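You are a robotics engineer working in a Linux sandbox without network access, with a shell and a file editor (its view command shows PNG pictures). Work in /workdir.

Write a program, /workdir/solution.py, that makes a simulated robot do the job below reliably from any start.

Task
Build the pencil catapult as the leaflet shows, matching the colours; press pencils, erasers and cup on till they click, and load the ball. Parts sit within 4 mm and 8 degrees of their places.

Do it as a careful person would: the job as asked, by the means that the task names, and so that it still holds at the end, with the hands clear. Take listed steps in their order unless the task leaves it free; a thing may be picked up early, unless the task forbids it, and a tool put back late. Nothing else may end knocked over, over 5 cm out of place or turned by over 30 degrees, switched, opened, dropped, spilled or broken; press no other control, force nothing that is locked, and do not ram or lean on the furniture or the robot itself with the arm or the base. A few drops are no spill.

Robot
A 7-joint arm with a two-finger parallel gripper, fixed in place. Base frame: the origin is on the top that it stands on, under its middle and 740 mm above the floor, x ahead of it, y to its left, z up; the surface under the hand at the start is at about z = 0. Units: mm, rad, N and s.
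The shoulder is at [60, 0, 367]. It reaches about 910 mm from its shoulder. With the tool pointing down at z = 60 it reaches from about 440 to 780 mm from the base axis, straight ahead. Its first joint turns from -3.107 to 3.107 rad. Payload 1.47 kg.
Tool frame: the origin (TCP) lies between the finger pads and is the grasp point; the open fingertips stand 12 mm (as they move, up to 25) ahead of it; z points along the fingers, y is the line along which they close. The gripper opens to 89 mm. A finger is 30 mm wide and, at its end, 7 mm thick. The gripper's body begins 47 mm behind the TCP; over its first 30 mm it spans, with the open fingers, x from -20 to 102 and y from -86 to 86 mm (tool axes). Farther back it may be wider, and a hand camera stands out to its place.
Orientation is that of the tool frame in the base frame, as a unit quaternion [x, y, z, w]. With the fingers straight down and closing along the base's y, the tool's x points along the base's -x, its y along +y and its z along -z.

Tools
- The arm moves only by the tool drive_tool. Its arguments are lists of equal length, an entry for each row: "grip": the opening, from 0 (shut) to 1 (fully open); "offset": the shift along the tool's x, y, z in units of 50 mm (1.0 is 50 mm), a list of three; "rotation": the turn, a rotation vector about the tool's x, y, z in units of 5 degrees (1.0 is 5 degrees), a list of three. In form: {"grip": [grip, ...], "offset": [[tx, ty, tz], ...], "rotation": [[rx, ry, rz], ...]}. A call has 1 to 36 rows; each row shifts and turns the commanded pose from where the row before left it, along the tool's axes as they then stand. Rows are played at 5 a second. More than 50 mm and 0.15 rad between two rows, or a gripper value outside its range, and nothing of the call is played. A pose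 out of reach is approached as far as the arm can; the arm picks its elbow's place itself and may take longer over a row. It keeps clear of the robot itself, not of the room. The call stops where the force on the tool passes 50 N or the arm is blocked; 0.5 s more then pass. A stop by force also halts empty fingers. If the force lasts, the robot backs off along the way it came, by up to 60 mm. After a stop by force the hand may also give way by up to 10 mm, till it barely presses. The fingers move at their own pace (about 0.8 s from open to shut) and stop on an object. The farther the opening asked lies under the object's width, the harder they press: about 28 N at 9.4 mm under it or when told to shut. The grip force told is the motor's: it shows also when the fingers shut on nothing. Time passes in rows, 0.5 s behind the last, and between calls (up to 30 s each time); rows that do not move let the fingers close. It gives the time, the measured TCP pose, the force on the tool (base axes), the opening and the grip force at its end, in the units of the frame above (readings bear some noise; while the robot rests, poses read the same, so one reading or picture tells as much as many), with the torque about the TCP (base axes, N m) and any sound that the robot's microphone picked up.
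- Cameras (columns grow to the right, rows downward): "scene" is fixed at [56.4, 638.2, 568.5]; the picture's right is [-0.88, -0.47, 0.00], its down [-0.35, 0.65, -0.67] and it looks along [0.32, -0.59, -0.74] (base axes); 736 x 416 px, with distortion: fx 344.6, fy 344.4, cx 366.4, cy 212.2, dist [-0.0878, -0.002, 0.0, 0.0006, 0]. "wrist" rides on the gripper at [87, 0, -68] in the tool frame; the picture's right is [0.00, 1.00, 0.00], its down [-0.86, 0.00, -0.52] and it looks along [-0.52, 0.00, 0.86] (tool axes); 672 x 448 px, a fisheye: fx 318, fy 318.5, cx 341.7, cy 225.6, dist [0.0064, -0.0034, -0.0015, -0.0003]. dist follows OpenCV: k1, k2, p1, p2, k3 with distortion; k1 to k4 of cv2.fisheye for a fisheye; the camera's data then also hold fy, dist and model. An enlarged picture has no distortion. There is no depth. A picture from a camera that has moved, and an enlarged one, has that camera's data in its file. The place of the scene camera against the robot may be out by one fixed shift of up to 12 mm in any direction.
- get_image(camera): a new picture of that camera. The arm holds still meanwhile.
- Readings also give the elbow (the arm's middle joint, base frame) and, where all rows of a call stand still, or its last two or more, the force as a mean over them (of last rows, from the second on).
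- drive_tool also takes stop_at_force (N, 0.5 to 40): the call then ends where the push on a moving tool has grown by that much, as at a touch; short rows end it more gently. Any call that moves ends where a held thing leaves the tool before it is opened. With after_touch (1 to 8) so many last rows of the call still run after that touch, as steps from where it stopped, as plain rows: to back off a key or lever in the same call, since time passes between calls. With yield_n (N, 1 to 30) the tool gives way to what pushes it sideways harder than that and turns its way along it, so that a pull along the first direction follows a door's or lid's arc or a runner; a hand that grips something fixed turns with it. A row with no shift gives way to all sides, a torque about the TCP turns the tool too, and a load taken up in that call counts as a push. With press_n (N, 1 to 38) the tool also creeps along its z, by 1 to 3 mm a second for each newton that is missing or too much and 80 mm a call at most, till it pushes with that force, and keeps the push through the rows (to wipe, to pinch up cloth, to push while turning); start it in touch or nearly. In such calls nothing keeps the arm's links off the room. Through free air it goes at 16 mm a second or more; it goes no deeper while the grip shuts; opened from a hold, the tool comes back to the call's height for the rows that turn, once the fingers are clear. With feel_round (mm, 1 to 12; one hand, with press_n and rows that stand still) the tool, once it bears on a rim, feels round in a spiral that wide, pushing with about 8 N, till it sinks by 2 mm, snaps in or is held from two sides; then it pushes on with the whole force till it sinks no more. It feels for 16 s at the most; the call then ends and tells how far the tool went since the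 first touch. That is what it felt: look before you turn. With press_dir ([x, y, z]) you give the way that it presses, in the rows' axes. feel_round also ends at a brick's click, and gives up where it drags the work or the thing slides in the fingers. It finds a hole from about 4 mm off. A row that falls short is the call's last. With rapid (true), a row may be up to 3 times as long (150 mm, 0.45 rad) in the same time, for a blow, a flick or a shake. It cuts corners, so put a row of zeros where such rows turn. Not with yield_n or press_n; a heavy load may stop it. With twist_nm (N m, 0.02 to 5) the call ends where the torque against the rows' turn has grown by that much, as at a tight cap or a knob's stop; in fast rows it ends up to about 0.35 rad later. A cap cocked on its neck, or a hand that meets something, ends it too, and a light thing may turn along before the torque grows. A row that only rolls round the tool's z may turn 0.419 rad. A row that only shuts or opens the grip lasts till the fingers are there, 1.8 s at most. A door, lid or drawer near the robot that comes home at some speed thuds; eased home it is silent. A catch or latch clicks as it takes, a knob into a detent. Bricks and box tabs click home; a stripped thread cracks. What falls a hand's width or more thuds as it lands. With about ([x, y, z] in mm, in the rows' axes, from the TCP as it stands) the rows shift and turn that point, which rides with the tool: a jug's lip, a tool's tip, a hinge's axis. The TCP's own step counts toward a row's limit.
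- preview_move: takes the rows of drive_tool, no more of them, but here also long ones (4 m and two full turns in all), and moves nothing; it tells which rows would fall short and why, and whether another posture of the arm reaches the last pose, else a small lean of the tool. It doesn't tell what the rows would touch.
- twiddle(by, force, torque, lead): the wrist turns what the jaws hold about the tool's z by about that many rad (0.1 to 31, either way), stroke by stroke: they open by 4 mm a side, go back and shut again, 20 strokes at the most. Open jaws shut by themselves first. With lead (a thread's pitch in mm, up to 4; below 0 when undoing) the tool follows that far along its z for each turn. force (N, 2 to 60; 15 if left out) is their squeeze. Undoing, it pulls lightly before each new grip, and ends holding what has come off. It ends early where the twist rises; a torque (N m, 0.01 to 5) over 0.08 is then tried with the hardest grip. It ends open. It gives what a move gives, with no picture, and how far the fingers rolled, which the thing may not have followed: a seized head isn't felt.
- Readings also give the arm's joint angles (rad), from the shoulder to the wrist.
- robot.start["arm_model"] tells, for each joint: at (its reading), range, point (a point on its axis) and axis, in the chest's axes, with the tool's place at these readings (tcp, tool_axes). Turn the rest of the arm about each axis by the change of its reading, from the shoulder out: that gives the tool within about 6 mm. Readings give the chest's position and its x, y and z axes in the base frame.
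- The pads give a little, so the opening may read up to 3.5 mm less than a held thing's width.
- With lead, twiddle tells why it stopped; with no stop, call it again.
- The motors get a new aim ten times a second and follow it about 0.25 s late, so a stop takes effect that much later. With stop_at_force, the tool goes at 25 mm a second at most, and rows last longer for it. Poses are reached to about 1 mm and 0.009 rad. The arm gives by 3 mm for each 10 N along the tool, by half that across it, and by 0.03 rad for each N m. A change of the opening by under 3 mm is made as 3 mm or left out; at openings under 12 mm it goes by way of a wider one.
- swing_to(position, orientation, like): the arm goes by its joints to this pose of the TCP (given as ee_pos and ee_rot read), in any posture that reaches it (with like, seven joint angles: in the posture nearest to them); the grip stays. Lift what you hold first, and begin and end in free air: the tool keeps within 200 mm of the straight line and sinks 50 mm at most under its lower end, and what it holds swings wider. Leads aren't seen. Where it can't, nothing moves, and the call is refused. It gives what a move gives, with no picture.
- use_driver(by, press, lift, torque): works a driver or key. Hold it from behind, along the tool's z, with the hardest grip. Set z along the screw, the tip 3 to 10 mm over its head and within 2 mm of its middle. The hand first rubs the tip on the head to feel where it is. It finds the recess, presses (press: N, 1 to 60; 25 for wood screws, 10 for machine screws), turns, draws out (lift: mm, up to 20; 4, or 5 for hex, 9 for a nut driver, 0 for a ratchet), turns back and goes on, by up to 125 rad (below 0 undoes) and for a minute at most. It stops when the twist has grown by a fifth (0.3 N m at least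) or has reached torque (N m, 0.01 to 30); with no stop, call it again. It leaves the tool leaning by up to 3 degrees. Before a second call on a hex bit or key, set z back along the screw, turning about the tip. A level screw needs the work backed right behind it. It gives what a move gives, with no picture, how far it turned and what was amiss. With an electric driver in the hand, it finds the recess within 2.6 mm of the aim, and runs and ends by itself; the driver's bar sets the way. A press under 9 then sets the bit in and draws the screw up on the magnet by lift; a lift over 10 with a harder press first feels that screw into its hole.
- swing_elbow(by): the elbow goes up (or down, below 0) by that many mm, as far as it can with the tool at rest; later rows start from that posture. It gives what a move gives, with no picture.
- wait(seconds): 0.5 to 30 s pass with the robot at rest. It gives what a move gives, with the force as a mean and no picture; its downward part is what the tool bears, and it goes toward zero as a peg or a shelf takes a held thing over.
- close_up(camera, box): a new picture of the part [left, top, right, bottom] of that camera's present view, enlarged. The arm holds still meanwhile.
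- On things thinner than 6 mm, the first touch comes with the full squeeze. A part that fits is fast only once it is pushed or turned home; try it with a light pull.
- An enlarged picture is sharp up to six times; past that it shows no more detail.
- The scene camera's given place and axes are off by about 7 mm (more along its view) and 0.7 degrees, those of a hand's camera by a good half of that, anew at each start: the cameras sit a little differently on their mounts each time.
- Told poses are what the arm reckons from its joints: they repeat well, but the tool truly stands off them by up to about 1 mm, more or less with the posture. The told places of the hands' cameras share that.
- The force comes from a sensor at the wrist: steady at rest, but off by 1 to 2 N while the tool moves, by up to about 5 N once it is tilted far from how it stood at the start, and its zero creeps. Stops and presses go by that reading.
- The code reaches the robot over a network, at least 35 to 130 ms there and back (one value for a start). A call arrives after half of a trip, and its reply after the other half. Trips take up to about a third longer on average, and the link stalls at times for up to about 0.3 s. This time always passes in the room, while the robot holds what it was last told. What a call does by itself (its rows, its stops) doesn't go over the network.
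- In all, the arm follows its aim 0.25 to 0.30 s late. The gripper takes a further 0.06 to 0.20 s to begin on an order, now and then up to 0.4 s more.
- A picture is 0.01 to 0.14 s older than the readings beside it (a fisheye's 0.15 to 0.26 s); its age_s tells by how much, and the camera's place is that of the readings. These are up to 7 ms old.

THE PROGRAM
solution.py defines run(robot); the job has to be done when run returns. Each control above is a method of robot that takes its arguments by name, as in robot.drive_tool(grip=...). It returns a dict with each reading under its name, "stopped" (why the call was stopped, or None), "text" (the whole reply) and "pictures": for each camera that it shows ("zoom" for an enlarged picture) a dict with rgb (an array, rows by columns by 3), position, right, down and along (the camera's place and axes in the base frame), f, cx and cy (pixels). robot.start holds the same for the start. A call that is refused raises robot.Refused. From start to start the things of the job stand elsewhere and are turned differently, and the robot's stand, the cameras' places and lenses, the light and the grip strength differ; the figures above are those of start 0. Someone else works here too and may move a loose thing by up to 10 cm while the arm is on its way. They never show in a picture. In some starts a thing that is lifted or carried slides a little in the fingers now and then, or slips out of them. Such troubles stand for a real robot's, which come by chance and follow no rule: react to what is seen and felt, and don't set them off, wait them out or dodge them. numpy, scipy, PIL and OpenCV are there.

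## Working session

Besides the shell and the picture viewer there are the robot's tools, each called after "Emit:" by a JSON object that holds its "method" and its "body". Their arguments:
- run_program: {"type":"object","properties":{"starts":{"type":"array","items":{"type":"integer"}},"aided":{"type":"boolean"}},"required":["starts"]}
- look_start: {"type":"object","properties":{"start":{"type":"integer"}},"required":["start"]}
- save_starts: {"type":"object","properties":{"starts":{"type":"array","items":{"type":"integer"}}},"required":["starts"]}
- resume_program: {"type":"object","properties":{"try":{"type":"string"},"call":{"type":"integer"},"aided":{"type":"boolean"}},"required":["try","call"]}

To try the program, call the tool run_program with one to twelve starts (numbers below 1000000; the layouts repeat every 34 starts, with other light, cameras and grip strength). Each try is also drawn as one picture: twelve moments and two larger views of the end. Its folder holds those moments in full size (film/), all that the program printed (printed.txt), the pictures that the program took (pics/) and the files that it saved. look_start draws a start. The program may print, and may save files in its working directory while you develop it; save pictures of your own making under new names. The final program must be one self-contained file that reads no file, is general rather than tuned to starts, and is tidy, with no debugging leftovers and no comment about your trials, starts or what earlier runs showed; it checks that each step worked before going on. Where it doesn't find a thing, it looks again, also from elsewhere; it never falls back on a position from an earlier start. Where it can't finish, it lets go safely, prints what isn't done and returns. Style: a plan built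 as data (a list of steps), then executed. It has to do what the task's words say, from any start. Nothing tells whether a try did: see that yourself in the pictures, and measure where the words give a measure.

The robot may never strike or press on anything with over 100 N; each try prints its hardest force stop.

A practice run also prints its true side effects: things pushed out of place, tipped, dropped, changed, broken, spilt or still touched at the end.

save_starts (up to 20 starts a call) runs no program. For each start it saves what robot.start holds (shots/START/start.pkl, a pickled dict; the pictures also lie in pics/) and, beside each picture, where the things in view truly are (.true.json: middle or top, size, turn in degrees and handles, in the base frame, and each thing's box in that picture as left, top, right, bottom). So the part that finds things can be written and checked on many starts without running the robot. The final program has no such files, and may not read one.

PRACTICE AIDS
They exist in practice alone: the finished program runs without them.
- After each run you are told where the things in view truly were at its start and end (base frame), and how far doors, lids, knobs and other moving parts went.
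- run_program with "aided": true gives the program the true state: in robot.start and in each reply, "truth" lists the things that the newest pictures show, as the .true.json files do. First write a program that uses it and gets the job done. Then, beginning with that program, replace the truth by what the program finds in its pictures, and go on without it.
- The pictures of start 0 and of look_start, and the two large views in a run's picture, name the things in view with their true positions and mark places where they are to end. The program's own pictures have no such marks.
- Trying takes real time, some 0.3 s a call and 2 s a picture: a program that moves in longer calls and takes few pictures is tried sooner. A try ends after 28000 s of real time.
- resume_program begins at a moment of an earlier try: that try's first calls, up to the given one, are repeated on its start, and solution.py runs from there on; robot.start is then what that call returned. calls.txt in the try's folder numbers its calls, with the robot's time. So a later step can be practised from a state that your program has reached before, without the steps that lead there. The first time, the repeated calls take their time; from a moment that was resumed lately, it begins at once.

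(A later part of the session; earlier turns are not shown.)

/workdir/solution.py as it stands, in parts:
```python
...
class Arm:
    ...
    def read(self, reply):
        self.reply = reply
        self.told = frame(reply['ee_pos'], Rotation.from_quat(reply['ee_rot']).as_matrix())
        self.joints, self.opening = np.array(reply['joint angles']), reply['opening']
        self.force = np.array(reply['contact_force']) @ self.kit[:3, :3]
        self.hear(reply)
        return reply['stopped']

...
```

Emit:
{"method": "run_program", "body": {"starts": [88,89,90,91,92,93,94,95,96,97,98,99]}}

```text
start 88: the program ran to its end; ended at 833 s after 548 calls; force stops 0; side effects: none; picture: runs/032_start88/film.png
truly, at the start (base frame, mm): black spacer tube middle [282.0, 677.0, 29.0], turned 164.0 degrees; black spacer tube middle [484.0, 55.0, 8.0], turned 79.0 degrees; black spacer tube middle [294.0, 103.0, 29.0], turned -42.0 degrees; black spacer tube middle [321.0, 722.0, 29.0], turned 17.0 degrees; notched bearing block middle [358.0, 600.0, 20.0], turned -90.0 degrees; white keeper bar middle [283.0, 600.0, 24.0], turned -90.0 degrees; notched bearing block middle [358.0, 190.0, 20.0], turned -90.0 degrees; white keeper bar middle [283.0, 190.0, 24.0], turned -90.0 degrees; throwing arm middle [216.0, 400.0, 30.0], turned -90.0 degrees; cork ball middle [414.0, 65.0, 22.0], turned 9.0 degrees; red jumbo pencil middle [428.0, 575.0, 63.0], turned -90.0 degrees; red cap eraser middle [241.0, 147.0, 19.0], turned 108.0 degrees; yellow jumbo pencil middle [428.0, 215.0, 63.0], turned -90.0 degrees; yellow cap eraser middle [140.0, 631.0, 8.0], turned -46.0 degrees; green jumbo pencil middle [428.0, 155.0, 63.0], turned -90.0 degrees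; green cap eraser middle [119.0, 603.0, 8.0], turned -14.0 degrees
truly, at the end (base frame, mm): black spacer tube middle [370.0, 399.0, 47.0], turned 76.0 degrees; black spacer tube middle [298.0, 399.0, 47.0], turned 145.0 degrees; notched bearing block middle [297.0, 372.0, 74.0], turned 90.0 degrees; white keeper bar middle [297.0, 371.0, 87.0], turned -90.0 degrees; notched bearing block middle [369.0, 371.0, 74.0], turned -90.0 degrees; white keeper bar middle [369.0, 371.0, 87.0], turned -91.0 degrees; throwing arm middle [332.0, 396.0, 80.0], turned -90.0 degrees; cork ball middle [331.0, 480.0, 103.0], turned 166.0 degrees; red cap eraser middle [297.0, 399.0, 111.0], turned 90.0 degrees; yellow cap eraser middle [297.0, 343.0, 111.0], turned -45.0 degrees; green cap eraser middle [369.0, 399.0, 111.0], turned 105.0 degrees; blue cap eraser middle [369.0, 343.0, 111.0], turned -165.0 degrees; orange throwing cup middle [333.0, 481.0, 94.0], turned -67.0 degrees; catapult base middle [333.0, 396.0, 42.0], turned -90.0 degrees; catapult kit board middle [313.0, 395.0, 16.0], turned -90.0 degrees; catapult leaflet middle [583.0, 395.0, 133.0], turned -90.0 degrees
The catapult is built and loaded.

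start 89: the program ran to its end; ended at 824 s after 551 calls; force stops 0; side effects: none; picture: runs/032_start89/film.png
truly, at the start (base frame, mm): black spacer tube middle [488.0, 668.0, 8.0], turned -91.0 degrees; black spacer tube middle [303.0, 22.0, 29.0], turned -174.0 degrees; black spacer tube middle [426.0, -15.0, 18.0], turned 138.0 degrees; black spacer tube middle [363.0, 645.0, 29.0], turned -90.0 degrees; notched bearing block middle [347.0, 543.0, 20.0], turned -40.0 degrees; white keeper bar middle [283.0, 550.0, 24.0], turned -90.0 degrees; notched bearing block middle [379.0, 134.0, 20.0], turned 120.0 degrees; white keeper bar middle [283.0, 140.0, 24.0], turned -90.0 degrees; throwing arm middle [216.0, 350.0, 30.0], turned -90.0 degrees; cork ball middle [395.0, 53.0, 22.0], turned -166.0 degrees; red jumbo pencil middle [428.0, 525.0, 63.0], turned -90.0 degrees; red cap eraser middle [197.0, 46.0, 19.0], turned 157.0 degrees; yellow jumbo pencil middle [428.0, 165.0, 63.0], turned -90.0 degrees; yellow cap eraser middle [115.0, 578.0, 8.0], turned 139.0 degrees; green jumbo pencil middle [428.0, 105.0, 63.0], turned -90.0 degrees; green cap eraser middle [219.0, 518.0, 19.0], turned 24.0 degrees
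truly, at the end (base frame, mm): black spacer tube middle [298.0, 292.0, 47.0], turned 154.0 degrees; notched bearing block middle [298.0, 321.0, 74.0], turned 90.0 degrees; white keeper bar middle [297.0, 321.0, 87.0], turned -90.0 degrees; notched bearing block middle [370.0, 321.0, 74.0], turned -90.0 degrees; white keeper bar middle [369.0, 321.0, 87.0], turned -90.0 degrees; throwing arm middle [334.0, 346.0, 80.0], turned -90.0 degrees; cork ball middle [337.0, 432.0, 104.0], turned 138.0 degrees; red cap eraser middle [297.0, 348.0, 111.0], turned 60.0 degrees; yellow cap eraser middle [297.0, 292.0, 111.0], turned 90.0 degrees; green cap eraser middle [369.0, 348.0, 111.0], turned 135.0 degrees; blue cap eraser middle [369.0, 292.0, 111.0], turned 90.0 degrees; orange throwing cup middle [335.0, 431.0, 94.0], turned 54.0 degrees; catapult base middle [333.0, 345.0, 42.0], turned -90.0 degrees; catapult kit board middle [313.0, 345.0, 16.0], turned -90.0 degrees; catapult leaflet middle [583.0, 345.0, 133.0], turned -90.0 degrees
The catapult is built and loaded.

start 90: the program ran to its end; ended at 880 s after 561 calls; force stops 0; side effects: none; picture: runs/032_start90/film.png
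truly, at the start (base frame, mm): black spacer tube middle [395.0, 719.0, 29.0], turned 99.0 degrees; black spacer tube middle [337.0, 136.0, 29.0], turned -141.0 degrees; black spacer tube middle [352.0, 50.0, 29.0], turned 17.0 degrees; black spacer tube middle [205.0, 714.0, 29.0], turned 125.0 degrees; notched bearing block middle [383.0, 403.0, 20.0], turned 115.0 degrees; white keeper bar middle [233.0, 600.0, 24.0], turned -90.0 degrees; notched bearing block middle [399.0, 284.0, 20.0], turned -100.0 degrees; white keeper bar middle [233.0, 190.0, 24.0], turned -90.0 degrees; throwing arm middle [166.0, 400.0, 30.0], turned -90.0 degrees; cork ball middle [231.0, 62.0, 22.0], turned -75.0 degrees; red jumbo pencil middle [378.0, 575.0, 63.0], turned -90.0 degrees; red cap eraser middle [150.0, 53.0, 19.0], turned -66.0 degrees; yellow jumbo pencil middle [378.0, 215.0, 63.0], turned -90.0 degrees; yellow cap eraser middle [98.0, 607.0, 8.0], turned 88.0 degrees; green jumbo pencil middle [378.0, 155.0, 63.0], turned -90.0 degrees; green cap eraser middle [153.0, 575.0, 30.0], turned -90.0 degrees
truly, at the end (base frame, mm): black spacer tube middle [318.0, 397.0, 47.0], turned -44.0 degrees; notched bearing block middle [319.0, 369.0, 74.0], turned 90.0 degrees; white keeper bar middle [246.0, 369.0, 87.0], turned -90.0 degrees; notched bearing block middle [246.0, 369.0, 74.0], turned -90.0 degrees; white keeper bar middle [319.0, 369.0, 87.0], turned -90.0 degrees; throwing arm middle [281.0, 393.0, 80.0], turned -90.0 degrees; cork ball middle [281.0, 479.0, 103.0], turned -165.0 degrees; red cap eraser middle [246.0, 398.0, 111.0], turned -150.0 degrees; yellow cap eraser middle [246.0, 342.0, 111.0], turned 45.0 degrees; green cap eraser middle [318.0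, 398.0, 111.0], turned -102.0 degrees; blue cap eraser middle [318.0, 342.0, 111.0], turned 60.0 degrees; orange throwing cup middle [281.0, 479.0, 94.0], turned -113.0 degrees; catapult base middle [282.0, 395.0, 42.0], turned -90.0 degrees; catapult kit board middle [263.0, 395.0, 16.0], turned -90.0 degrees; catapult leaflet middle [533.0, 395.0, 133.0], turned -90.0 degrees
The catapult is built and loaded.

start 91: the program ran to its end; ended at 808 s after 553 calls; force stops 0; side effects: none; picture: runs/032_start91/film.png
truly, at the start (base frame, mm): black spacer tube middle [737.0, -408.0, 29.0], turned -178.0 degrees; black spacer tube middle [115.0, -276.0, 29.0], turned -129.0 degrees; black spacer tube middle [116.0, -384.0, 29.0], turned 71.0 degrees; black spacer tube middle [669.0, -195.0, 29.0], turned 120.0 degrees; notched bearing block middle [615.0, -323.0, 20.0], turned -147.0 degrees; white keeper bar middle [650.0, -233.0, 24.0], turned -180.0 degrees; notched bearing block middle [306.0, -330.0, 20.0], turned 88.0 degrees; white keeper bar middle [240.0, -233.0, 24.0], turned -180.0 degrees; throwing arm middle [449.0, -166.0, 30.0], turned -180.0 degrees; cork ball middle [168.0, -245.0, 22.0], turned -119.0 degrees; red jumbo pencil middle [625.0, -378.0, 63.0], turned -180.0 degrees; red cap eraser middle [134.0, -164.0, 19.0], turned 42.0 degrees; yellow jumbo pencil middle [265.0, -378.0, 63.0], turned -180.0 degrees; yellow cap eraser middle [694.0, -90.0, 8.0], turned 116.0 degrees; green jumbo pencil middle [205.0, -378.0, 63.0], turned -180.0 degrees; green cap eraser middle [602.0, -152.0, 19.0], turned 68.0 degrees
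truly, at the end (base frame, mm): black spacer tube middle [447.0, -246.0, 47.0], turned -14.0 degrees; black spacer tube middle [392.0, -247.0, 47.0], turned -60.0 degrees; black spacer tube middle [449.0, -319.0, 47.0], turned 170.0 degrees; notched bearing block middle [421.0, -247.0, 74.0], turned 0.0 degrees; white keeper bar middle [420.0, -248.0, 87.0], turned 180.0 degrees; notched bearing block middle [421.0, -320.0, 74.0], turned 0.0 degrees; white keeper bar middle [421.0, -320.0, 87.0], turned -179.0 degrees; throwing arm middle [446.0, -285.0, 80.0], turned -180.0 degrees; cork ball middle [531.0, -286.0, 103.0], turned -93.0 degrees; red cap eraser middle [448.0, -247.0, 111.0], turned -90.0 degrees; yellow cap eraser middle [392.0, -247.0, 111.0], turned 61.0 degrees; green cap eraser middle [448.0, -319.0, 111.0], turned 0.0 degrees; blue cap eraser middle [392.0, -319.0, 111.0], turned 150.0 degrees; orange throwing cup middle [532.0, -284.0, 94.0], turned -16.0 degrees; catapult base middle [445.0, -283.0, 42.0], turned -180.0 degrees; catapult kit board middle [445.0, -263.0, 16.0], turned -180.0 degrees
Trying again (step 4, block on yellow and red): the block is not where it was.
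The catapult is built and loaded.

start 92: the program ran to its end; ended at 739 s after 513 calls; force stops 0; side effects: none; picture: runs/032_start92/film.png
truly, at the start (base frame, mm): black spacer tube middle [386.0, 727.0, 8.0], turned 5.0 degrees; black spacer tube middle [407.0, 57.0, 29.0], turned -67.0 degrees; black spacer tube middle [307.0, 58.0, 29.0], turned 101.0 degrees; black spacer tube middle [318.0, 723.0, 8.0], turned -1.0 degrees; notched bearing block middle [358.0, 550.0, 20.0], turned -90.0 degrees; white keeper bar middle [283.0, 550.0, 24.0], turned -90.0 degrees; notched bearing block middle [368.0, 148.0, 20.0], turned 116.0 degrees; white keeper bar middle [283.0, 140.0, 24.0], turned -90.0 degrees; throwing arm middle [216.0, 350.0, 30.0], turned -90.0 degrees; cork ball middle [535.0, 80.0, 11.0], turned -137.0 degrees; red jumbo pencil middle [428.0, 525.0, 63.0], turned -90.0 degrees; red cap eraser middle [242.0, 86.0, 19.0], turned 167.0 degrees; yellow jumbo pencil middle [428.0, 165.0, 63.0], turned -90.0 degrees; yellow cap eraser middle [135.0, 560.0, 8.0], turned -7.0 degrees; green jumbo pencil middle [428.0, 105.0, 63.0], turned -90.0 degrees; green cap eraser middle [203.0, 525.0, 30.0], turned -90.0 degrees
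truly, at the end (base frame, mm): black spacer tube middle [297.0, 348.0, 47.0], turned -59.0 degrees; black spacer tube middle [369.0, 293.0, 47.0], turned -123.0 degrees; black spacer tube middle [369.0, 349.0, 47.0], turned 136.0 degrees; black spacer tube middle [297.0, 293.0, 47.0], turned -165.0 degrees; notched bearing block middle [298.0, 320.0, 74.0], turned 90.0 degrees; white keeper bar middle [298.0, 320.0, 87.0], turned 89.0 degrees; notched bearing block middle [370.0, 321.0, 74.0], turned -91.0 degrees; white keeper bar middle [369.0, 321.0, 87.0], turned -90.0 degrees; throwing arm middle [334.0, 346.0, 80.0], turned -90.0 degrees; cork ball middle [333.0, 429.0, 103.0], turned -44.0 degrees; red cap eraser middle [297.0, 348.0, 111.0], turned -165.0 degrees; yellow cap eraser middle [297.0, 292.0, 111.0], turned 60.0 degrees; green cap eraser middle [369.0, 348.0, 111.0], turned -103.0 degrees; blue cap eraser middle [369.0, 292.0, 111.0], turned -45.0 degrees; orange throwing cup middle [333.0, 431.0, 94.0], turned -138.0 degrees; catapult base middle [333.0, 345.0, 42.0], turned -90.0 degrees
The catapult is built and loaded.

start 93: the program ran to its end; ended at 886 s after 576 calls; force stops 0; side effects: none; picture: runs/032_start93/film.png
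truly, at the start (base frame, mm): black spacer tube middle [220.0, 767.0, 8.0], turned 174.0 degrees; black spacer tube middle [392.0, 120.0, 29.0], turned 131.0 degrees; black spacer tube middle [355.0, 30.0, 22.0], turned 173.0 degrees; black spacer tube middle [371.0, 672.0, 29.0], turned -156.0 degrees; notched bearing block middle [308.0, 600.0, 20.0], turned -90.0 degrees; white keeper bar middle [233.0, 600.0, 24.0], turned -90.0 degrees; notched bearing block middle [340.0, 196.0, 20.0], turned 80.0 degrees; white keeper bar middle [233.0, 190.0, 24.0], turned -90.0 degrees; throwing arm middle [166.0, 400.0, 30.0], turned -90.0 degrees; cork ball middle [405.0, 54.0, 22.0], turned 179.0 degrees; red jumbo pencil middle [378.0, 575.0, 63.0], turned -90.0 degrees; red cap eraser middle [185.0, 106.0, 19.0], turned -141.0 degrees; yellow jumbo pencil middle [378.0, 215.0, 63.0], turned -90.0 degrees; yellow cap eraser middle [166.0, 743.0, 19.0], turned 91.0 degrees; green jumbo pencil middle [378.0, 155.0, 63.0], turned -90.0 degrees; green cap eraser middle [93.0, 578.0, 8.0], turned 97.0 degrees
truly, at the end (base frame, mm): black spacer tube middle [247.0, 342.0, 47.0], turned -44.0 degrees; black spacer tube middle [319.0, 342.0, 47.0], turned 164.0 degrees; black spacer tube middle [248.0, 399.0, 47.0], turned -76.0 degrees; black spacer tube middle [319.0, 398.0, 47.0], turned -60.0 degrees; notched bearing block middle [247.0, 371.0, 74.0], turned 90.0 degrees; white keeper bar middle [248.0, 371.0, 87.0], turned -90.0 degrees; notched bearing block middle [319.0, 371.0, 74.0], turned 90.0 degrees; white keeper bar middle [319.0, 370.0, 87.0], turned -90.0 degrees; throwing arm middle [283.0, 395.0, 80.0], turned -90.0 degrees; cork ball middle [283.0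, 480.0, 103.0], turned -143.0 degrees; red cap eraser middle [247.0, 399.0, 111.0], turned 61.0 degrees; yellow cap eraser middle [247.0, 343.0, 111.0], turned 120.0 degrees; green cap eraser middle [319.0, 399.0, 111.0], turned 30.0 degrees; blue cap eraser middle [319.0, 343.0, 111.0], turned 60.0 degrees; orange throwing cup middle [283.0, 481.0, 94.0], turned 1.0 degrees; catapult base middle [283.0, 396.0, 42.0], turned -90.0 degrees
Trying again (step 7, red eraser on its pencil): the red eraser was not gripped.
Trying again (step 7, red eraser on its pencil): the red eraser is not where it was.
The catapult is built and loaded.

start 94: the program ran to its end; ended at 898 s after 577 calls; force stops 0; side effects: none; picture: runs/032_start94/film.png
truly, at the start (base frame, mm): black spacer tube middle [260.0, 698.0, 29.0], turned 62.0 degrees; black spacer tube middle [245.0, 63.0, 29.0], turned -15.0 degrees; black spacer tube middle [336.0, 99.0, 29.0], turned -58.0 degrees; black spacer tube middle [273.0, 647.0, 29.0], turned 22.0 degrees; notched bearing block middle [308.0, 600.0, 20.0], turned -90.0 degrees; white keeper bar middle [233.0, 600.0, 24.0], turned -90.0 degrees; notched bearing block middle [299.0, 205.0, 20.0], turned 43.0 degrees; white keeper bar middle [233.0, 190.0, 24.0], turned -90.0 degrees; throwing arm middle [166.0, 400.0, 30.0], turned -90.0 degrees; cork ball middle [405.0, 24.0, 11.0], turned -2.0 degrees; red jumbo pencil middle [378.0, 575.0, 63.0], turned -90.0 degrees; red cap eraser middle [174.0, 144.0, 19.0], turned 110.0 degrees; yellow jumbo pencil middle [378.0, 215.0, 63.0], turned -90.0 degrees; yellow cap eraser middle [86.0, 658.0, 8.0], turned -18.0 degrees; green jumbo pencil middle [378.0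, 155.0, 63.0], turned -90.0 degrees; green cap eraser middle [132.0, 587.0, 19.0], turned 51.0 degrees
truly, at the end (base frame, mm): black spacer tube middle [247.0, 399.0, 47.0], turned -47.0 degrees; black spacer tube middle [319.0, 398.0, 47.0], turned -91.0 degrees; notched bearing block middle [247.0, 371.0, 74.0], turned 90.0 degrees; white keeper bar middle [247.0, 371.0, 87.0], turned -91.0 degrees; notched bearing block middle [320.0, 370.0, 74.0], turned 90.0 degrees; white keeper bar middle [319.0, 371.0, 87.0], turned -89.0 degrees; throwing arm middle [283.0, 396.0, 80.0], turned -90.0 degrees; cork ball middle [283.0, 479.0, 103.0], turned -32.0 degrees; red cap eraser middle [247.0, 398.0, 111.0], turned 60.0 degrees; yellow cap eraser middle [247.0, 342.0, 111.0], turned 59.0 degrees; green cap eraser middle [319.0, 398.0, 111.0], turned 90.0 degrees; blue cap eraser middle [319.0, 342.0, 111.0], turned 135.0 degrees; orange throwing cup middle [284.0, 481.0, 94.0], turned -155.0 degrees; catapult base middle [283.0, 395.0, 42.0], turned -90.0 degrees; catapult kit board middle [263.0, 395.0, 16.0], turned -90.0 degrees; catapult leaflet middle [529.0, 382.0, 133.0], turned -90.0 degrees
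Trying again (step 6, keeper on yellow and red): the keeper did not come up: stopped in row 1: the held thing left the tool; the commanded pose is now the measured one.
The catapult is built and loaded.

start 95: the program ran to its end; ended at 656 s after 502 calls; force stops 0; side effects: none; picture: runs/032_start95/film.png
truly, at the start (base frame, mm): black spacer tube middle [287.0, 616.0, 8.0], turned -178.0 degrees; black spacer tube middle [400.0, -61.0, 29.0], turned 35.0 degrees; black spacer tube middle [330.0, -33.0, 29.0], turned -75.0 degrees; black spacer tube middle [383.0, 587.0, 29.0], turned 22.0 degrees; notched bearing block middle [434.0, 340.0, 20.0], turned -103.0 degrees; white keeper bar middle [283.0, 450.0, 24.0], turned -90.0 degrees; notched bearing block middle [378.0, 70.0, 20.0], turned 79.0 degrees; white keeper bar middle [283.0, 40.0, 24.0], turned -90.0 degrees; throwing arm middle [216.0, 250.0, 30.0], turned -90.0 degrees; cork ball middle [273.0, -99.0, 22.0], turned -161.0 degrees; red jumbo pencil middle [428.0, 425.0, 63.0], turned -90.0 degrees; red cap eraser middle [196.0, -36.0, 19.0], turned 11.0 degrees; yellow jumbo pencil middle [428.0, 65.0, 63.0], turned -90.0 degrees; yellow cap eraser middle [172.0, 571.0, 19.0], turned 0.0 degrees; green jumbo pencil middle [428.0, 5.0, 63.0], turned -90.0 degrees; green cap eraser middle [107.0, 438.0, 8.0], turned 176.0 degrees
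truly, at the end (base frame, mm): black spacer tube middle [297.0, 249.0, 47.0], turned -150.0 degrees; black spacer tube middle [368.0, 248.0, 47.0], turned 27.0 degrees; notched bearing block middle [369.0, 220.0, 74.0], turned -90.0 degrees; white keeper bar middle [296.0, 220.0, 87.0], turned -90.0 degrees; notched bearing block middle [297.0, 220.0, 74.0], turned 90.0 degrees; white keeper bar middle [368.0, 220.0, 87.0], turned -90.0 degrees; throwing arm middle [333.0, 245.0, 80.0], turned -90.0 degrees; cork ball middle [333.0, 332.0, 103.0], turned 123.0 degrees; red cap eraser middle [297.0, 248.0, 111.0], turned 135.0 degrees; yellow cap eraser middle [297.0, 192.0, 111.0], turned 45.0 degrees; green cap eraser middle [369.0, 248.0, 111.0], turned 44.0 degrees; blue cap eraser middle [369.0, 192.0, 111.0], turned 45.0 degrees; orange throwing cup middle [332.0, 330.0, 94.0], turned 1.0 degrees; catapult base middle [333.0, 245.0, 42.0], turned -90.0 degrees; catapult kit board middle [313.0, 245.0, 16.0], turned -90.0 degrees; catapult leaflet middle [580.0, 242.0, 133.0], turned -90.0 degrees
The catapult is built and loaded.

start 96: the program ran to its end; ended at 799 s after 552 calls; force stops 0; side effects: none; picture: runs/032_start96/film.png
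truly, at the start (base frame, mm): black spacer tube middle [399.0, 452.0, 29.0], turned 129.0 degrees; black spacer tube middle [495.0, -133.0, 8.0], turned 100.0 degrees; black spacer tube middle [321.0, -170.0, 21.0], turned 1.0 degrees; black spacer tube middle [270.0, 585.0, 8.0], turned -1.0 degrees; notched bearing block middle [416.0, 336.0, 20.0], turned -171.0 degrees; white keeper bar middle [283.0, 400.0, 24.0], turned -90.0 degrees; notched bearing block middle [336.0, 9.0, 20.0], turned 104.0 degrees; white keeper bar middle [283.0, -10.0, 24.0], turned -90.0 degrees; throwing arm middle [216.0, 200.0, 30.0], turned -90.0 degrees; cork ball middle [301.0, -87.0, 22.0], turned 50.0 degrees; red jumbo pencil middle [428.0, 375.0, 63.0], turned -90.0 degrees; red cap eraser middle [234.0, -83.0, 19.0], turned 12.0 degrees; yellow jumbo pencil middle [428.0, 15.0, 63.0], turned -90.0 degrees; yellow cap eraser middle [210.0, 562.0, 12.0], turned 23.0 degrees; green jumbo pencil middle [428.0, -45.0, 63.0], turned -90.0 degrees; green cap eraser middle [135.0, 429.0, 8.0], turned -55.0 degrees
truly, at the end (base frame, mm): black spacer tube middle [297.0, 198.0, 47.0], turned -150.0 degrees; black spacer tube middle [368.0, 198.0, 47.0], turned -43.0 degrees; notched bearing block middle [297.0, 171.0, 74.0], turned 90.0 degrees; white keeper bar middle [297.0, 171.0, 87.0], turned -90.0 degrees; notched bearing block middle [370.0, 171.0, 74.0], turned -90.0 degrees; white keeper bar middle [369.0, 171.0, 87.0], turned -90.0 degrees; throwing arm middle [332.0, 196.0, 80.0], turned -90.0 degrees; cork ball middle [331.0, 283.0, 103.0], turned 119.0 degrees; red cap eraser middle [297.0, 198.0, 111.0], turned 135.0 degrees; yellow cap eraser middle [297.0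, 142.0, 111.0], turned 74.0 degrees; green cap eraser middle [369.0, 198.0, 111.0], turned 135.0 degrees; blue cap eraser middle [369.0, 142.0, 111.0], turned -89.0 degrees; orange throwing cup middle [332.0, 281.0, 94.0], turned -180.0 degrees; catapult base middle [333.0, 195.0, 42.0], turned -90.0 degrees; catapult kit board middle [313.0, 195.0, 16.0], turned -90.0 degrees; catapult leaflet middle [583.0, 195.0, 133.0], turned -90.0 degrees
The catapult is built and loaded.

start 97: the program ran to its end; ended at 756 s after 529 calls; force stops 0; side effects: none; picture: runs/032_start97/film.png
truly, at the start (base frame, mm): black spacer tube middle [369.0, 722.0, 8.0], turned 178.0 degrees; black spacer tube middle [452.0, 23.0, 29.0], turned 105.0 degrees; black spacer tube middle [483.0, 72.0, 8.0], turned 99.0 degrees; black spacer tube middle [336.0, 617.0, 29.0], turned -151.0 degrees; notched bearing block middle [429.0, 386.0, 20.0], turned -71.0 degrees; white keeper bar middle [283.0, 550.0, 24.0], turned -90.0 degrees; notched bearing block middle [381.0, 168.0, 20.0], turned 92.0 degrees; white keeper bar middle [283.0, 140.0, 24.0], turned -90.0 degrees; throwing arm middle [216.0, 349.0, 30.0], turned -90.0 degrees; cork ball middle [324.0, 27.0, 22.0], turned -167.0 degrees; red jumbo pencil middle [428.0, 525.0, 63.0], turned -90.0 degrees; red cap eraser middle [202.0, 60.0, 19.0], turned -159.0 degrees; yellow jumbo pencil middle [428.0, 165.0, 63.0], turned -90.0 degrees; yellow cap eraser middle [117.0, 548.0, 8.0], turned -24.0 degrees; green jumbo pencil middle [428.0, 105.0, 63.0], turned -90.0 degrees; green cap eraser middle [142.0, 519.0, 8.0], turned 105.0 degrees
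truly, at the end (base frame, mm): black spacer tube middle [296.0, 348.0, 47.0], turned 165.0 degrees; black spacer tube middle [296.0, 293.0, 47.0], turned 74.0 degrees; black spacer tube middle [369.0, 293.0, 47.0], turned -44.0 degrees; black spacer tube middle [369.0, 349.0, 47.0], turned -174.0 degrees; notched bearing block middle [370.0, 321.0, 74.0], turned -90.0 degrees; white keeper bar middle [297.0, 321.0, 87.0], turned 90.0 degrees; notched bearing block middle [297.0, 321.0, 74.0], turned -89.0 degrees; white keeper bar middle [369.0, 320.0, 87.0], turned -90.0 degrees; throwing arm middle [334.0, 346.0, 80.0], turned -90.0 degrees; cork ball middle [332.0, 431.0, 103.0], turned -136.0 degrees; red cap eraser middle [297.0, 349.0, 111.0], turned 60.0 degrees; yellow cap eraser middle [297.0, 293.0, 111.0], turned 60.0 degrees; green cap eraser middle [369.0, 348.0, 111.0], turned 120.0 degrees; blue cap eraser middle [369.0, 292.0, 111.0], turned -60.0 degrees; orange throwing cup middle [334.0, 431.0, 94.0], turned -44.0 degrees; catapult base middle [333.0, 345.0, 42.0], turned -90.0 degrees
The catapult is built and loaded.

start 98: the program ran to its end; ended at 681 s after 489 calls; force stops 0; side effects: none; picture: runs/032_start98/film.png
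truly, at the start (base frame, mm): black spacer tube middle [296.0, 615.0, 29.0], turned -11.0 degrees; black spacer tube middle [318.0, -42.0, 29.0], turned -116.0 degrees; black spacer tube middle [418.0, 19.0, 29.0], turned 44.0 degrees; black spacer tube middle [333.0, 654.0, 18.0], turned -48.0 degrees; notched bearing block middle [358.0, 500.0, 20.0], turned -90.0 degrees; white keeper bar middle [283.0, 500.0, 24.0], turned -90.0 degrees; notched bearing block middle [351.0, 130.0, 20.0], turned -24.0 degrees; white keeper bar middle [283.0, 90.0, 24.0], turned -90.0 degrees; throwing arm middle [216.0, 300.0, 30.0], turned -90.0 degrees; cork ball middle [377.0, -71.0, 11.0], turned -134.0 degrees; red jumbo pencil middle [428.0, 475.0, 63.0], turned -90.0 degrees; red cap eraser middle [203.0, 55.0, 30.0], turned -90.0 degrees; yellow jumbo pencil middle [428.0, 115.0, 63.0], turned -90.0 degrees; yellow cap eraser middle [178.0, 639.0, 19.0], turned 1.0 degrees; green jumbo pencil middle [428.0, 55.0, 63.0], turned -90.0 degrees; green cap eraser middle [176.0, 494.0, 19.0], turned 20.0 degrees
truly, at the end (base frame, mm): black spacer tube middle [368.0, 299.0, 47.0], turned 159.0 degrees; black spacer tube middle [298.0, 243.0, 47.0], turned -172.0 degrees; black spacer tube middle [296.0, 299.0, 47.0], turned -151.0 degrees; notched bearing block middle [297.0, 271.0, 74.0], turned -90.0 degrees; white keeper bar middle [296.0, 271.0, 87.0], turned -90.0 degrees; notched bearing block middle [369.0, 270.0, 74.0], turned 90.0 degrees; white keeper bar middle [368.0, 271.0, 87.0], turned -90.0 degrees; throwing arm middle [333.0, 296.0, 80.0], turned -90.0 degrees; cork ball middle [336.0, 382.0, 103.0], turned 179.0 degrees; red cap eraser middle [297.0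, 299.0, 111.0], turned -59.0 degrees; yellow cap eraser middle [297.0, 243.0, 111.0], turned 92.0 degrees; green cap eraser middle [369.0, 299.0, 111.0], turned 30.0 degrees; blue cap eraser middle [369.0, 243.0, 111.0], turned 76.0 degrees; orange throwing cup middle [334.0, 381.0, 94.0], turned -178.0 degrees; catapult base middle [333.0, 296.0, 42.0], turned -90.0 degrees; catapult kit board middle [313.0, 295.0, 16.0], turned -90.0 degrees
The catapult is built and loaded.

start 99: the program ran to its end; ended at 639 s after 485 calls; force stops 0; side effects: none; picture: runs/032_start99/film.png
truly, at the start (base frame, mm): black spacer tube middle [329.0, 719.0, 29.0], turned 43.0 degrees; black spacer tube middle [326.0, 58.0, 29.0], turned -25.0 degrees; black spacer tube middle [387.0, 95.0, 29.0], turned 154.0 degrees; black spacer tube middle [220.0, 779.0, 8.0], turned -13.0 degrees; notched bearing block middle [281.0, 600.0, 20.0], turned 105.0 degrees; white keeper bar middle [233.0, 600.0, 24.0], turned -90.0 degrees; notched bearing block middle [308.0, 190.0, 20.0], turned -90.0 degrees; white keeper bar middle [233.0, 190.0, 24.0], turned -90.0 degrees; throwing arm middle [166.0, 400.0, 30.0], turned -90.0 degrees; cork ball middle [242.0, 82.0, 22.0], turned -78.0 degrees; red jumbo pencil middle [378.0, 575.0, 63.0], turned -90.0 degrees; red cap eraser middle [161.0, 80.0, 19.0], turned 30.0 degrees; yellow jumbo pencil middle [378.0, 215.0, 63.0], turned -90.0 degrees; yellow cap eraser middle [63.0, 646.0, 8.0], turned -21.0 degrees; green jumbo pencil middle [378.0, 155.0, 63.0], turned -90.0 degrees; green cap eraser middle [55.0, 581.0, 8.0], turned -150.0 degrees
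truly, at the end (base frame, mm): black spacer tube middle [320.0, 399.0, 47.0], turned -50.0 degrees; black spacer tube middle [248.0, 342.0, 47.0], turned 79.0 degrees; black spacer tube middle [248.0, 398.0, 47.0], turned -59.0 degrees; notched bearing block middle [247.0, 372.0, 74.0], turned -90.0 degrees; white keeper bar middle [247.0, 371.0, 87.0], turned -90.0 degrees; notched bearing block middle [320.0, 372.0, 74.0], turned -90.0 degrees; white keeper bar middle [319.0, 371.0, 87.0], turned -89.0 degrees; throwing arm middle [283.0, 396.0, 80.0], turned -90.0 degrees; cork ball middle [282.0, 480.0, 103.0], turned -36.0 degrees; red cap eraser middle [247.0, 399.0, 111.0], turned 75.0 degrees; yellow cap eraser middle [247.0, 343.0, 111.0], turned 180.0 degrees; green cap eraser middle [319.0, 399.0, 111.0], turned 90.0 degrees; blue cap eraser middle [319.0, 343.0, 111.0], turned 105.0 degrees; orange throwing cup middle [283.0, 482.0, 94.0], turned -160.0 degrees; catapult base middle [283.0, 396.0, 42.0], turned -90.0 degrees; catapult kit board middle [263.0, 395.0, 16.0], turned -90.0 degrees
The catapult is built and loaded.
```

```bash
cd /workdir && cmp solution.py bak/solution032.py && echo same && wc -l solution.py && python3 -c "import ast;ast.parse(open('solution.py').read());print('parses')" && grep -nE "open\(|pickle|truth|\.true|imwrite|\.save\(" solution.py; ls runs | tail -14; echo ---; tail -20 /tmp/bash_jobs.1000/3a3cce66704b/stdout; tail -5 /tmp/bash_jobs.1000/3a3cce66704b/stderr; for s in $(seq 88 99); do echo "== $s"; cat runs/032_start$s/printed.txt | tail -8; done
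```

```text
same
2360 solution.py
parses
031_start86
031_start87
032_start88
032_start89
032_start90
032_start91
032_start92
032_start93
032_start94
032_start95
032_start96
032_start97
032_start98
032_start99
---
FAIL 0 76 023_start17 throwing arm [-20.  50.  35.] z[ 0.  0. -1.] x[-0.4  0.9  0. ] SHOVE None 1s 7s
FAIL 0 78 021_start0 blue eraser [ 12. -37.  36.] z[-0.9 -0.4  0. ] x[-0. -0. -1.] SHOVE None 6s 184s
FAIL 0 85 023_start2 blue eraser [ 16. -55.  46.] z[0. 0. 1.] x[ 0.3 -1.   0. ] SHOVE None 7s 148s
ok 1 88 023_start5 block [ 1. 40. 37.] z[0. 0. 1.] x[0.7 0.7 0. ] SHOVE (array([29.,  0.,  0.]), array([ 0.,  0., -1.])) 1s 44s
FAIL 0 90 023_start13 keeper [-36. -25.  32.] z[0. 0. 1.] x[0.7 0.7 0. ] SHOVE None 1s 11s
FAIL 0 91 023_start15 blue eraser [ 10. -48.  36.] z[ 0.8 -0.6  0. ] x[ 0. -0. -1.] SHOVE None 7s 159s
ok 2 92 023_start16 block [  2. -42.  37.] z[-0. -0. -1.] x[ 0.6 -0.8  0. ] SHOVE (array([ -0., -29.,   0.]), array([ 0.,  0., -1.])) 1s 45s
FAIL 0 96 021_start1 yellow eraser [-76. -62.  19.] z[-0.4 -0.9  0. ] x[-0. -0. -1.] SHOVE None 3s 136s
FAIL 0 99 021_start8 ball [15. 46. 39.] z[0. 0. 1.] x[1. 0. 0.] SHOVE None 11s 35s
FAIL 0 101 021_start11 tube [  97. -213.   20.] z[ 0.9 -0.5  0. ] x[ 0. -0. -1.] SHOVE None 2s 144s
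FAIL 1 106 023_start10 throwing arm [-55.  66.  35.] z[ 0. -0. -1.] x[0.6 0.8 0. ] SHOVE (array([-50.,  21.,   0.]), array([ 0.,  0., -1.])) 1s SHOVE None 0s 11s
FAIL 0 122 023_start5 red eraser [-13. -19.  36.] z[-1. -0.  0.] x[-0. -0. -1.] SHOVE None 7s 173s
FAIL 0 134 021_start9 green eraser [ 24. -11.  36.] z[ 0.3 -1.   0. ] x[ 0. -0. -1.] SHOVE None 4s 112s
FAIL 0 137 023_start3 block [-24. -38.  39.] z[-0.2 -1.  -0. ] x[-1.   0.2  0. ] SHOVE None 2s 33s
FAIL 0 143 023_start16 cup [11. 49. 44.] z[ 0.7 -0.7  0. ] x[ 0. -0. -1.] SHOVE None 7s 42s
FAIL 1 159 023_start15 red eraser [-37.  28.  36.] z[-0.7  0.7  0. ] x[-0.  0. -1.] SHOVE (array([29.,  0.,  0.]), array([ 0.5, -0.8, -0.3])) 5s SHOVE None 7s 341s
ok 2 163 021_start0 block [  20. -131.   22.] z[ 0. -1. -0.] x[-1. -0.  0.] SHOVE (array([54.,  0.,  0.]), array([ 0.,  0., -1.])) 2s 40s
ok 1 164 021_start1 throwing arm [ 10. -25.  35.] z[0. 0. 1.] x[ 1.  -0.2  0. ] SHOVE (array([ 27., -11.,   0.]), array([ 0.,  0., -1.])) 0s 6s
FAIL 0 167 021_start8 green eraser [-2. 51. 46.] z[0. 0. 1.] x[-0.7  0.7  0. ] SHOVE None 8s 129s
ok 1 169 021_start11 cup [34. 90. 44.] z[0.3 1.  0. ] x[ 0.  0. -1.] SHOVE (array([ 0., 54.,  0.]), array([-0.2, -0.3, -0.9])) 1s 22s
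Terminated                 python3 dev/mc.py 90 180 > tmp/mc2.txt 2>&1
== 88
The catapult is built and loaded.
== 89
The catapult is built and loaded.
== 90
The catapult is built and loaded.
== 91
Trying again (step 4, block on yellow and red): the block is not where it was.
The catapult is built and loaded.
== 92
The catapult is built and loaded.
== 93
Trying again (step 7, red eraser on its pencil): the red eraser was not gripped.
Trying again (step 7, red eraser on its pencil): the red eraser is not where it was.
The catapult is built and loaded.
== 94
Trying again (step 6, keeper on yellow and red): the keeper did not come up: stopped in row 1: the held thing left the tool; the commanded pose is now the measured one.
The catapult is built and loaded.
== 95
The catapult is built and loaded.
== 96
The catapult is built and loaded.
== 97
The catapult is built and loaded.
== 98
The catapult is built and loaded.
== 99
The catapult is built and loaded.
```

View /workdir/runs/032_start93/film.png

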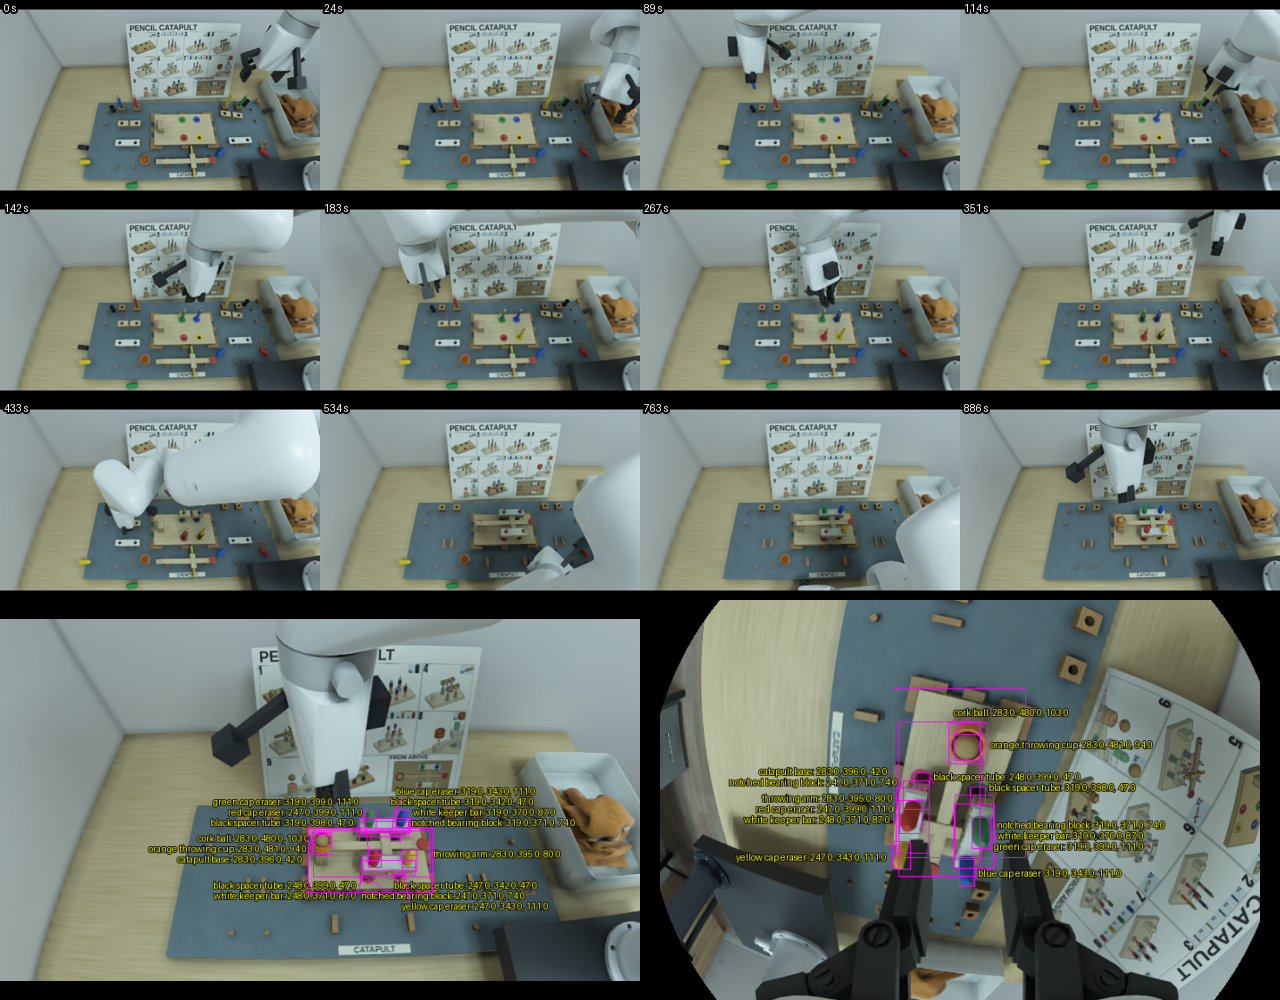

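```bash
cd /workdir && wc -l /tmp/bash_jobs.1000/3a3cce66704b/stdout; for f in tmp/mc*.txt; do echo "$f ok=$(grep -c '^ok' $f) fail=$(grep -c '^FAIL' $f) lines=$(wc -l < $f)"; done; ls -la tmp/mc*.txt; grep -n "def run" -A45 solution.py | tail -70
```

```text
32 /tmp/bash_jobs.1000/3a3cce66704b/stdout
tmp/mc1.txt ok=80 fail=9 lines=89
tmp/mc2.txt ok=68 fail=12 lines=80
-rw-r--r-- 1 agent agent 7582 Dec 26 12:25 tmp/mc1.txt
-rw-r--r-- 1 agent agent 7030 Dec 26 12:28 tmp/mc2.txt
2347:def run(robot):
2348-    arm = Arm(robot)
2349-    builder, left = Builder(arm, Scene(arm)), list(PLAN)
2350-    try:
2351-        find_kit(arm)
2352-        builder.scene.set_up()
2353-        while left:
2354-            builder.carry_out(left[0])
2355-            left.pop(0)
2356-    except (Trouble, robot.Refused) as trouble:
2357-        print(f'Stopped: {trouble}.')
2358-    with contextlib.suppress(Trouble, robot.Refused):
2359-        builder.withdraw()
2360-    print('Not done: ' + '; '.join(map(str, left)) if left else 'The catapult is built and loaded.')
```

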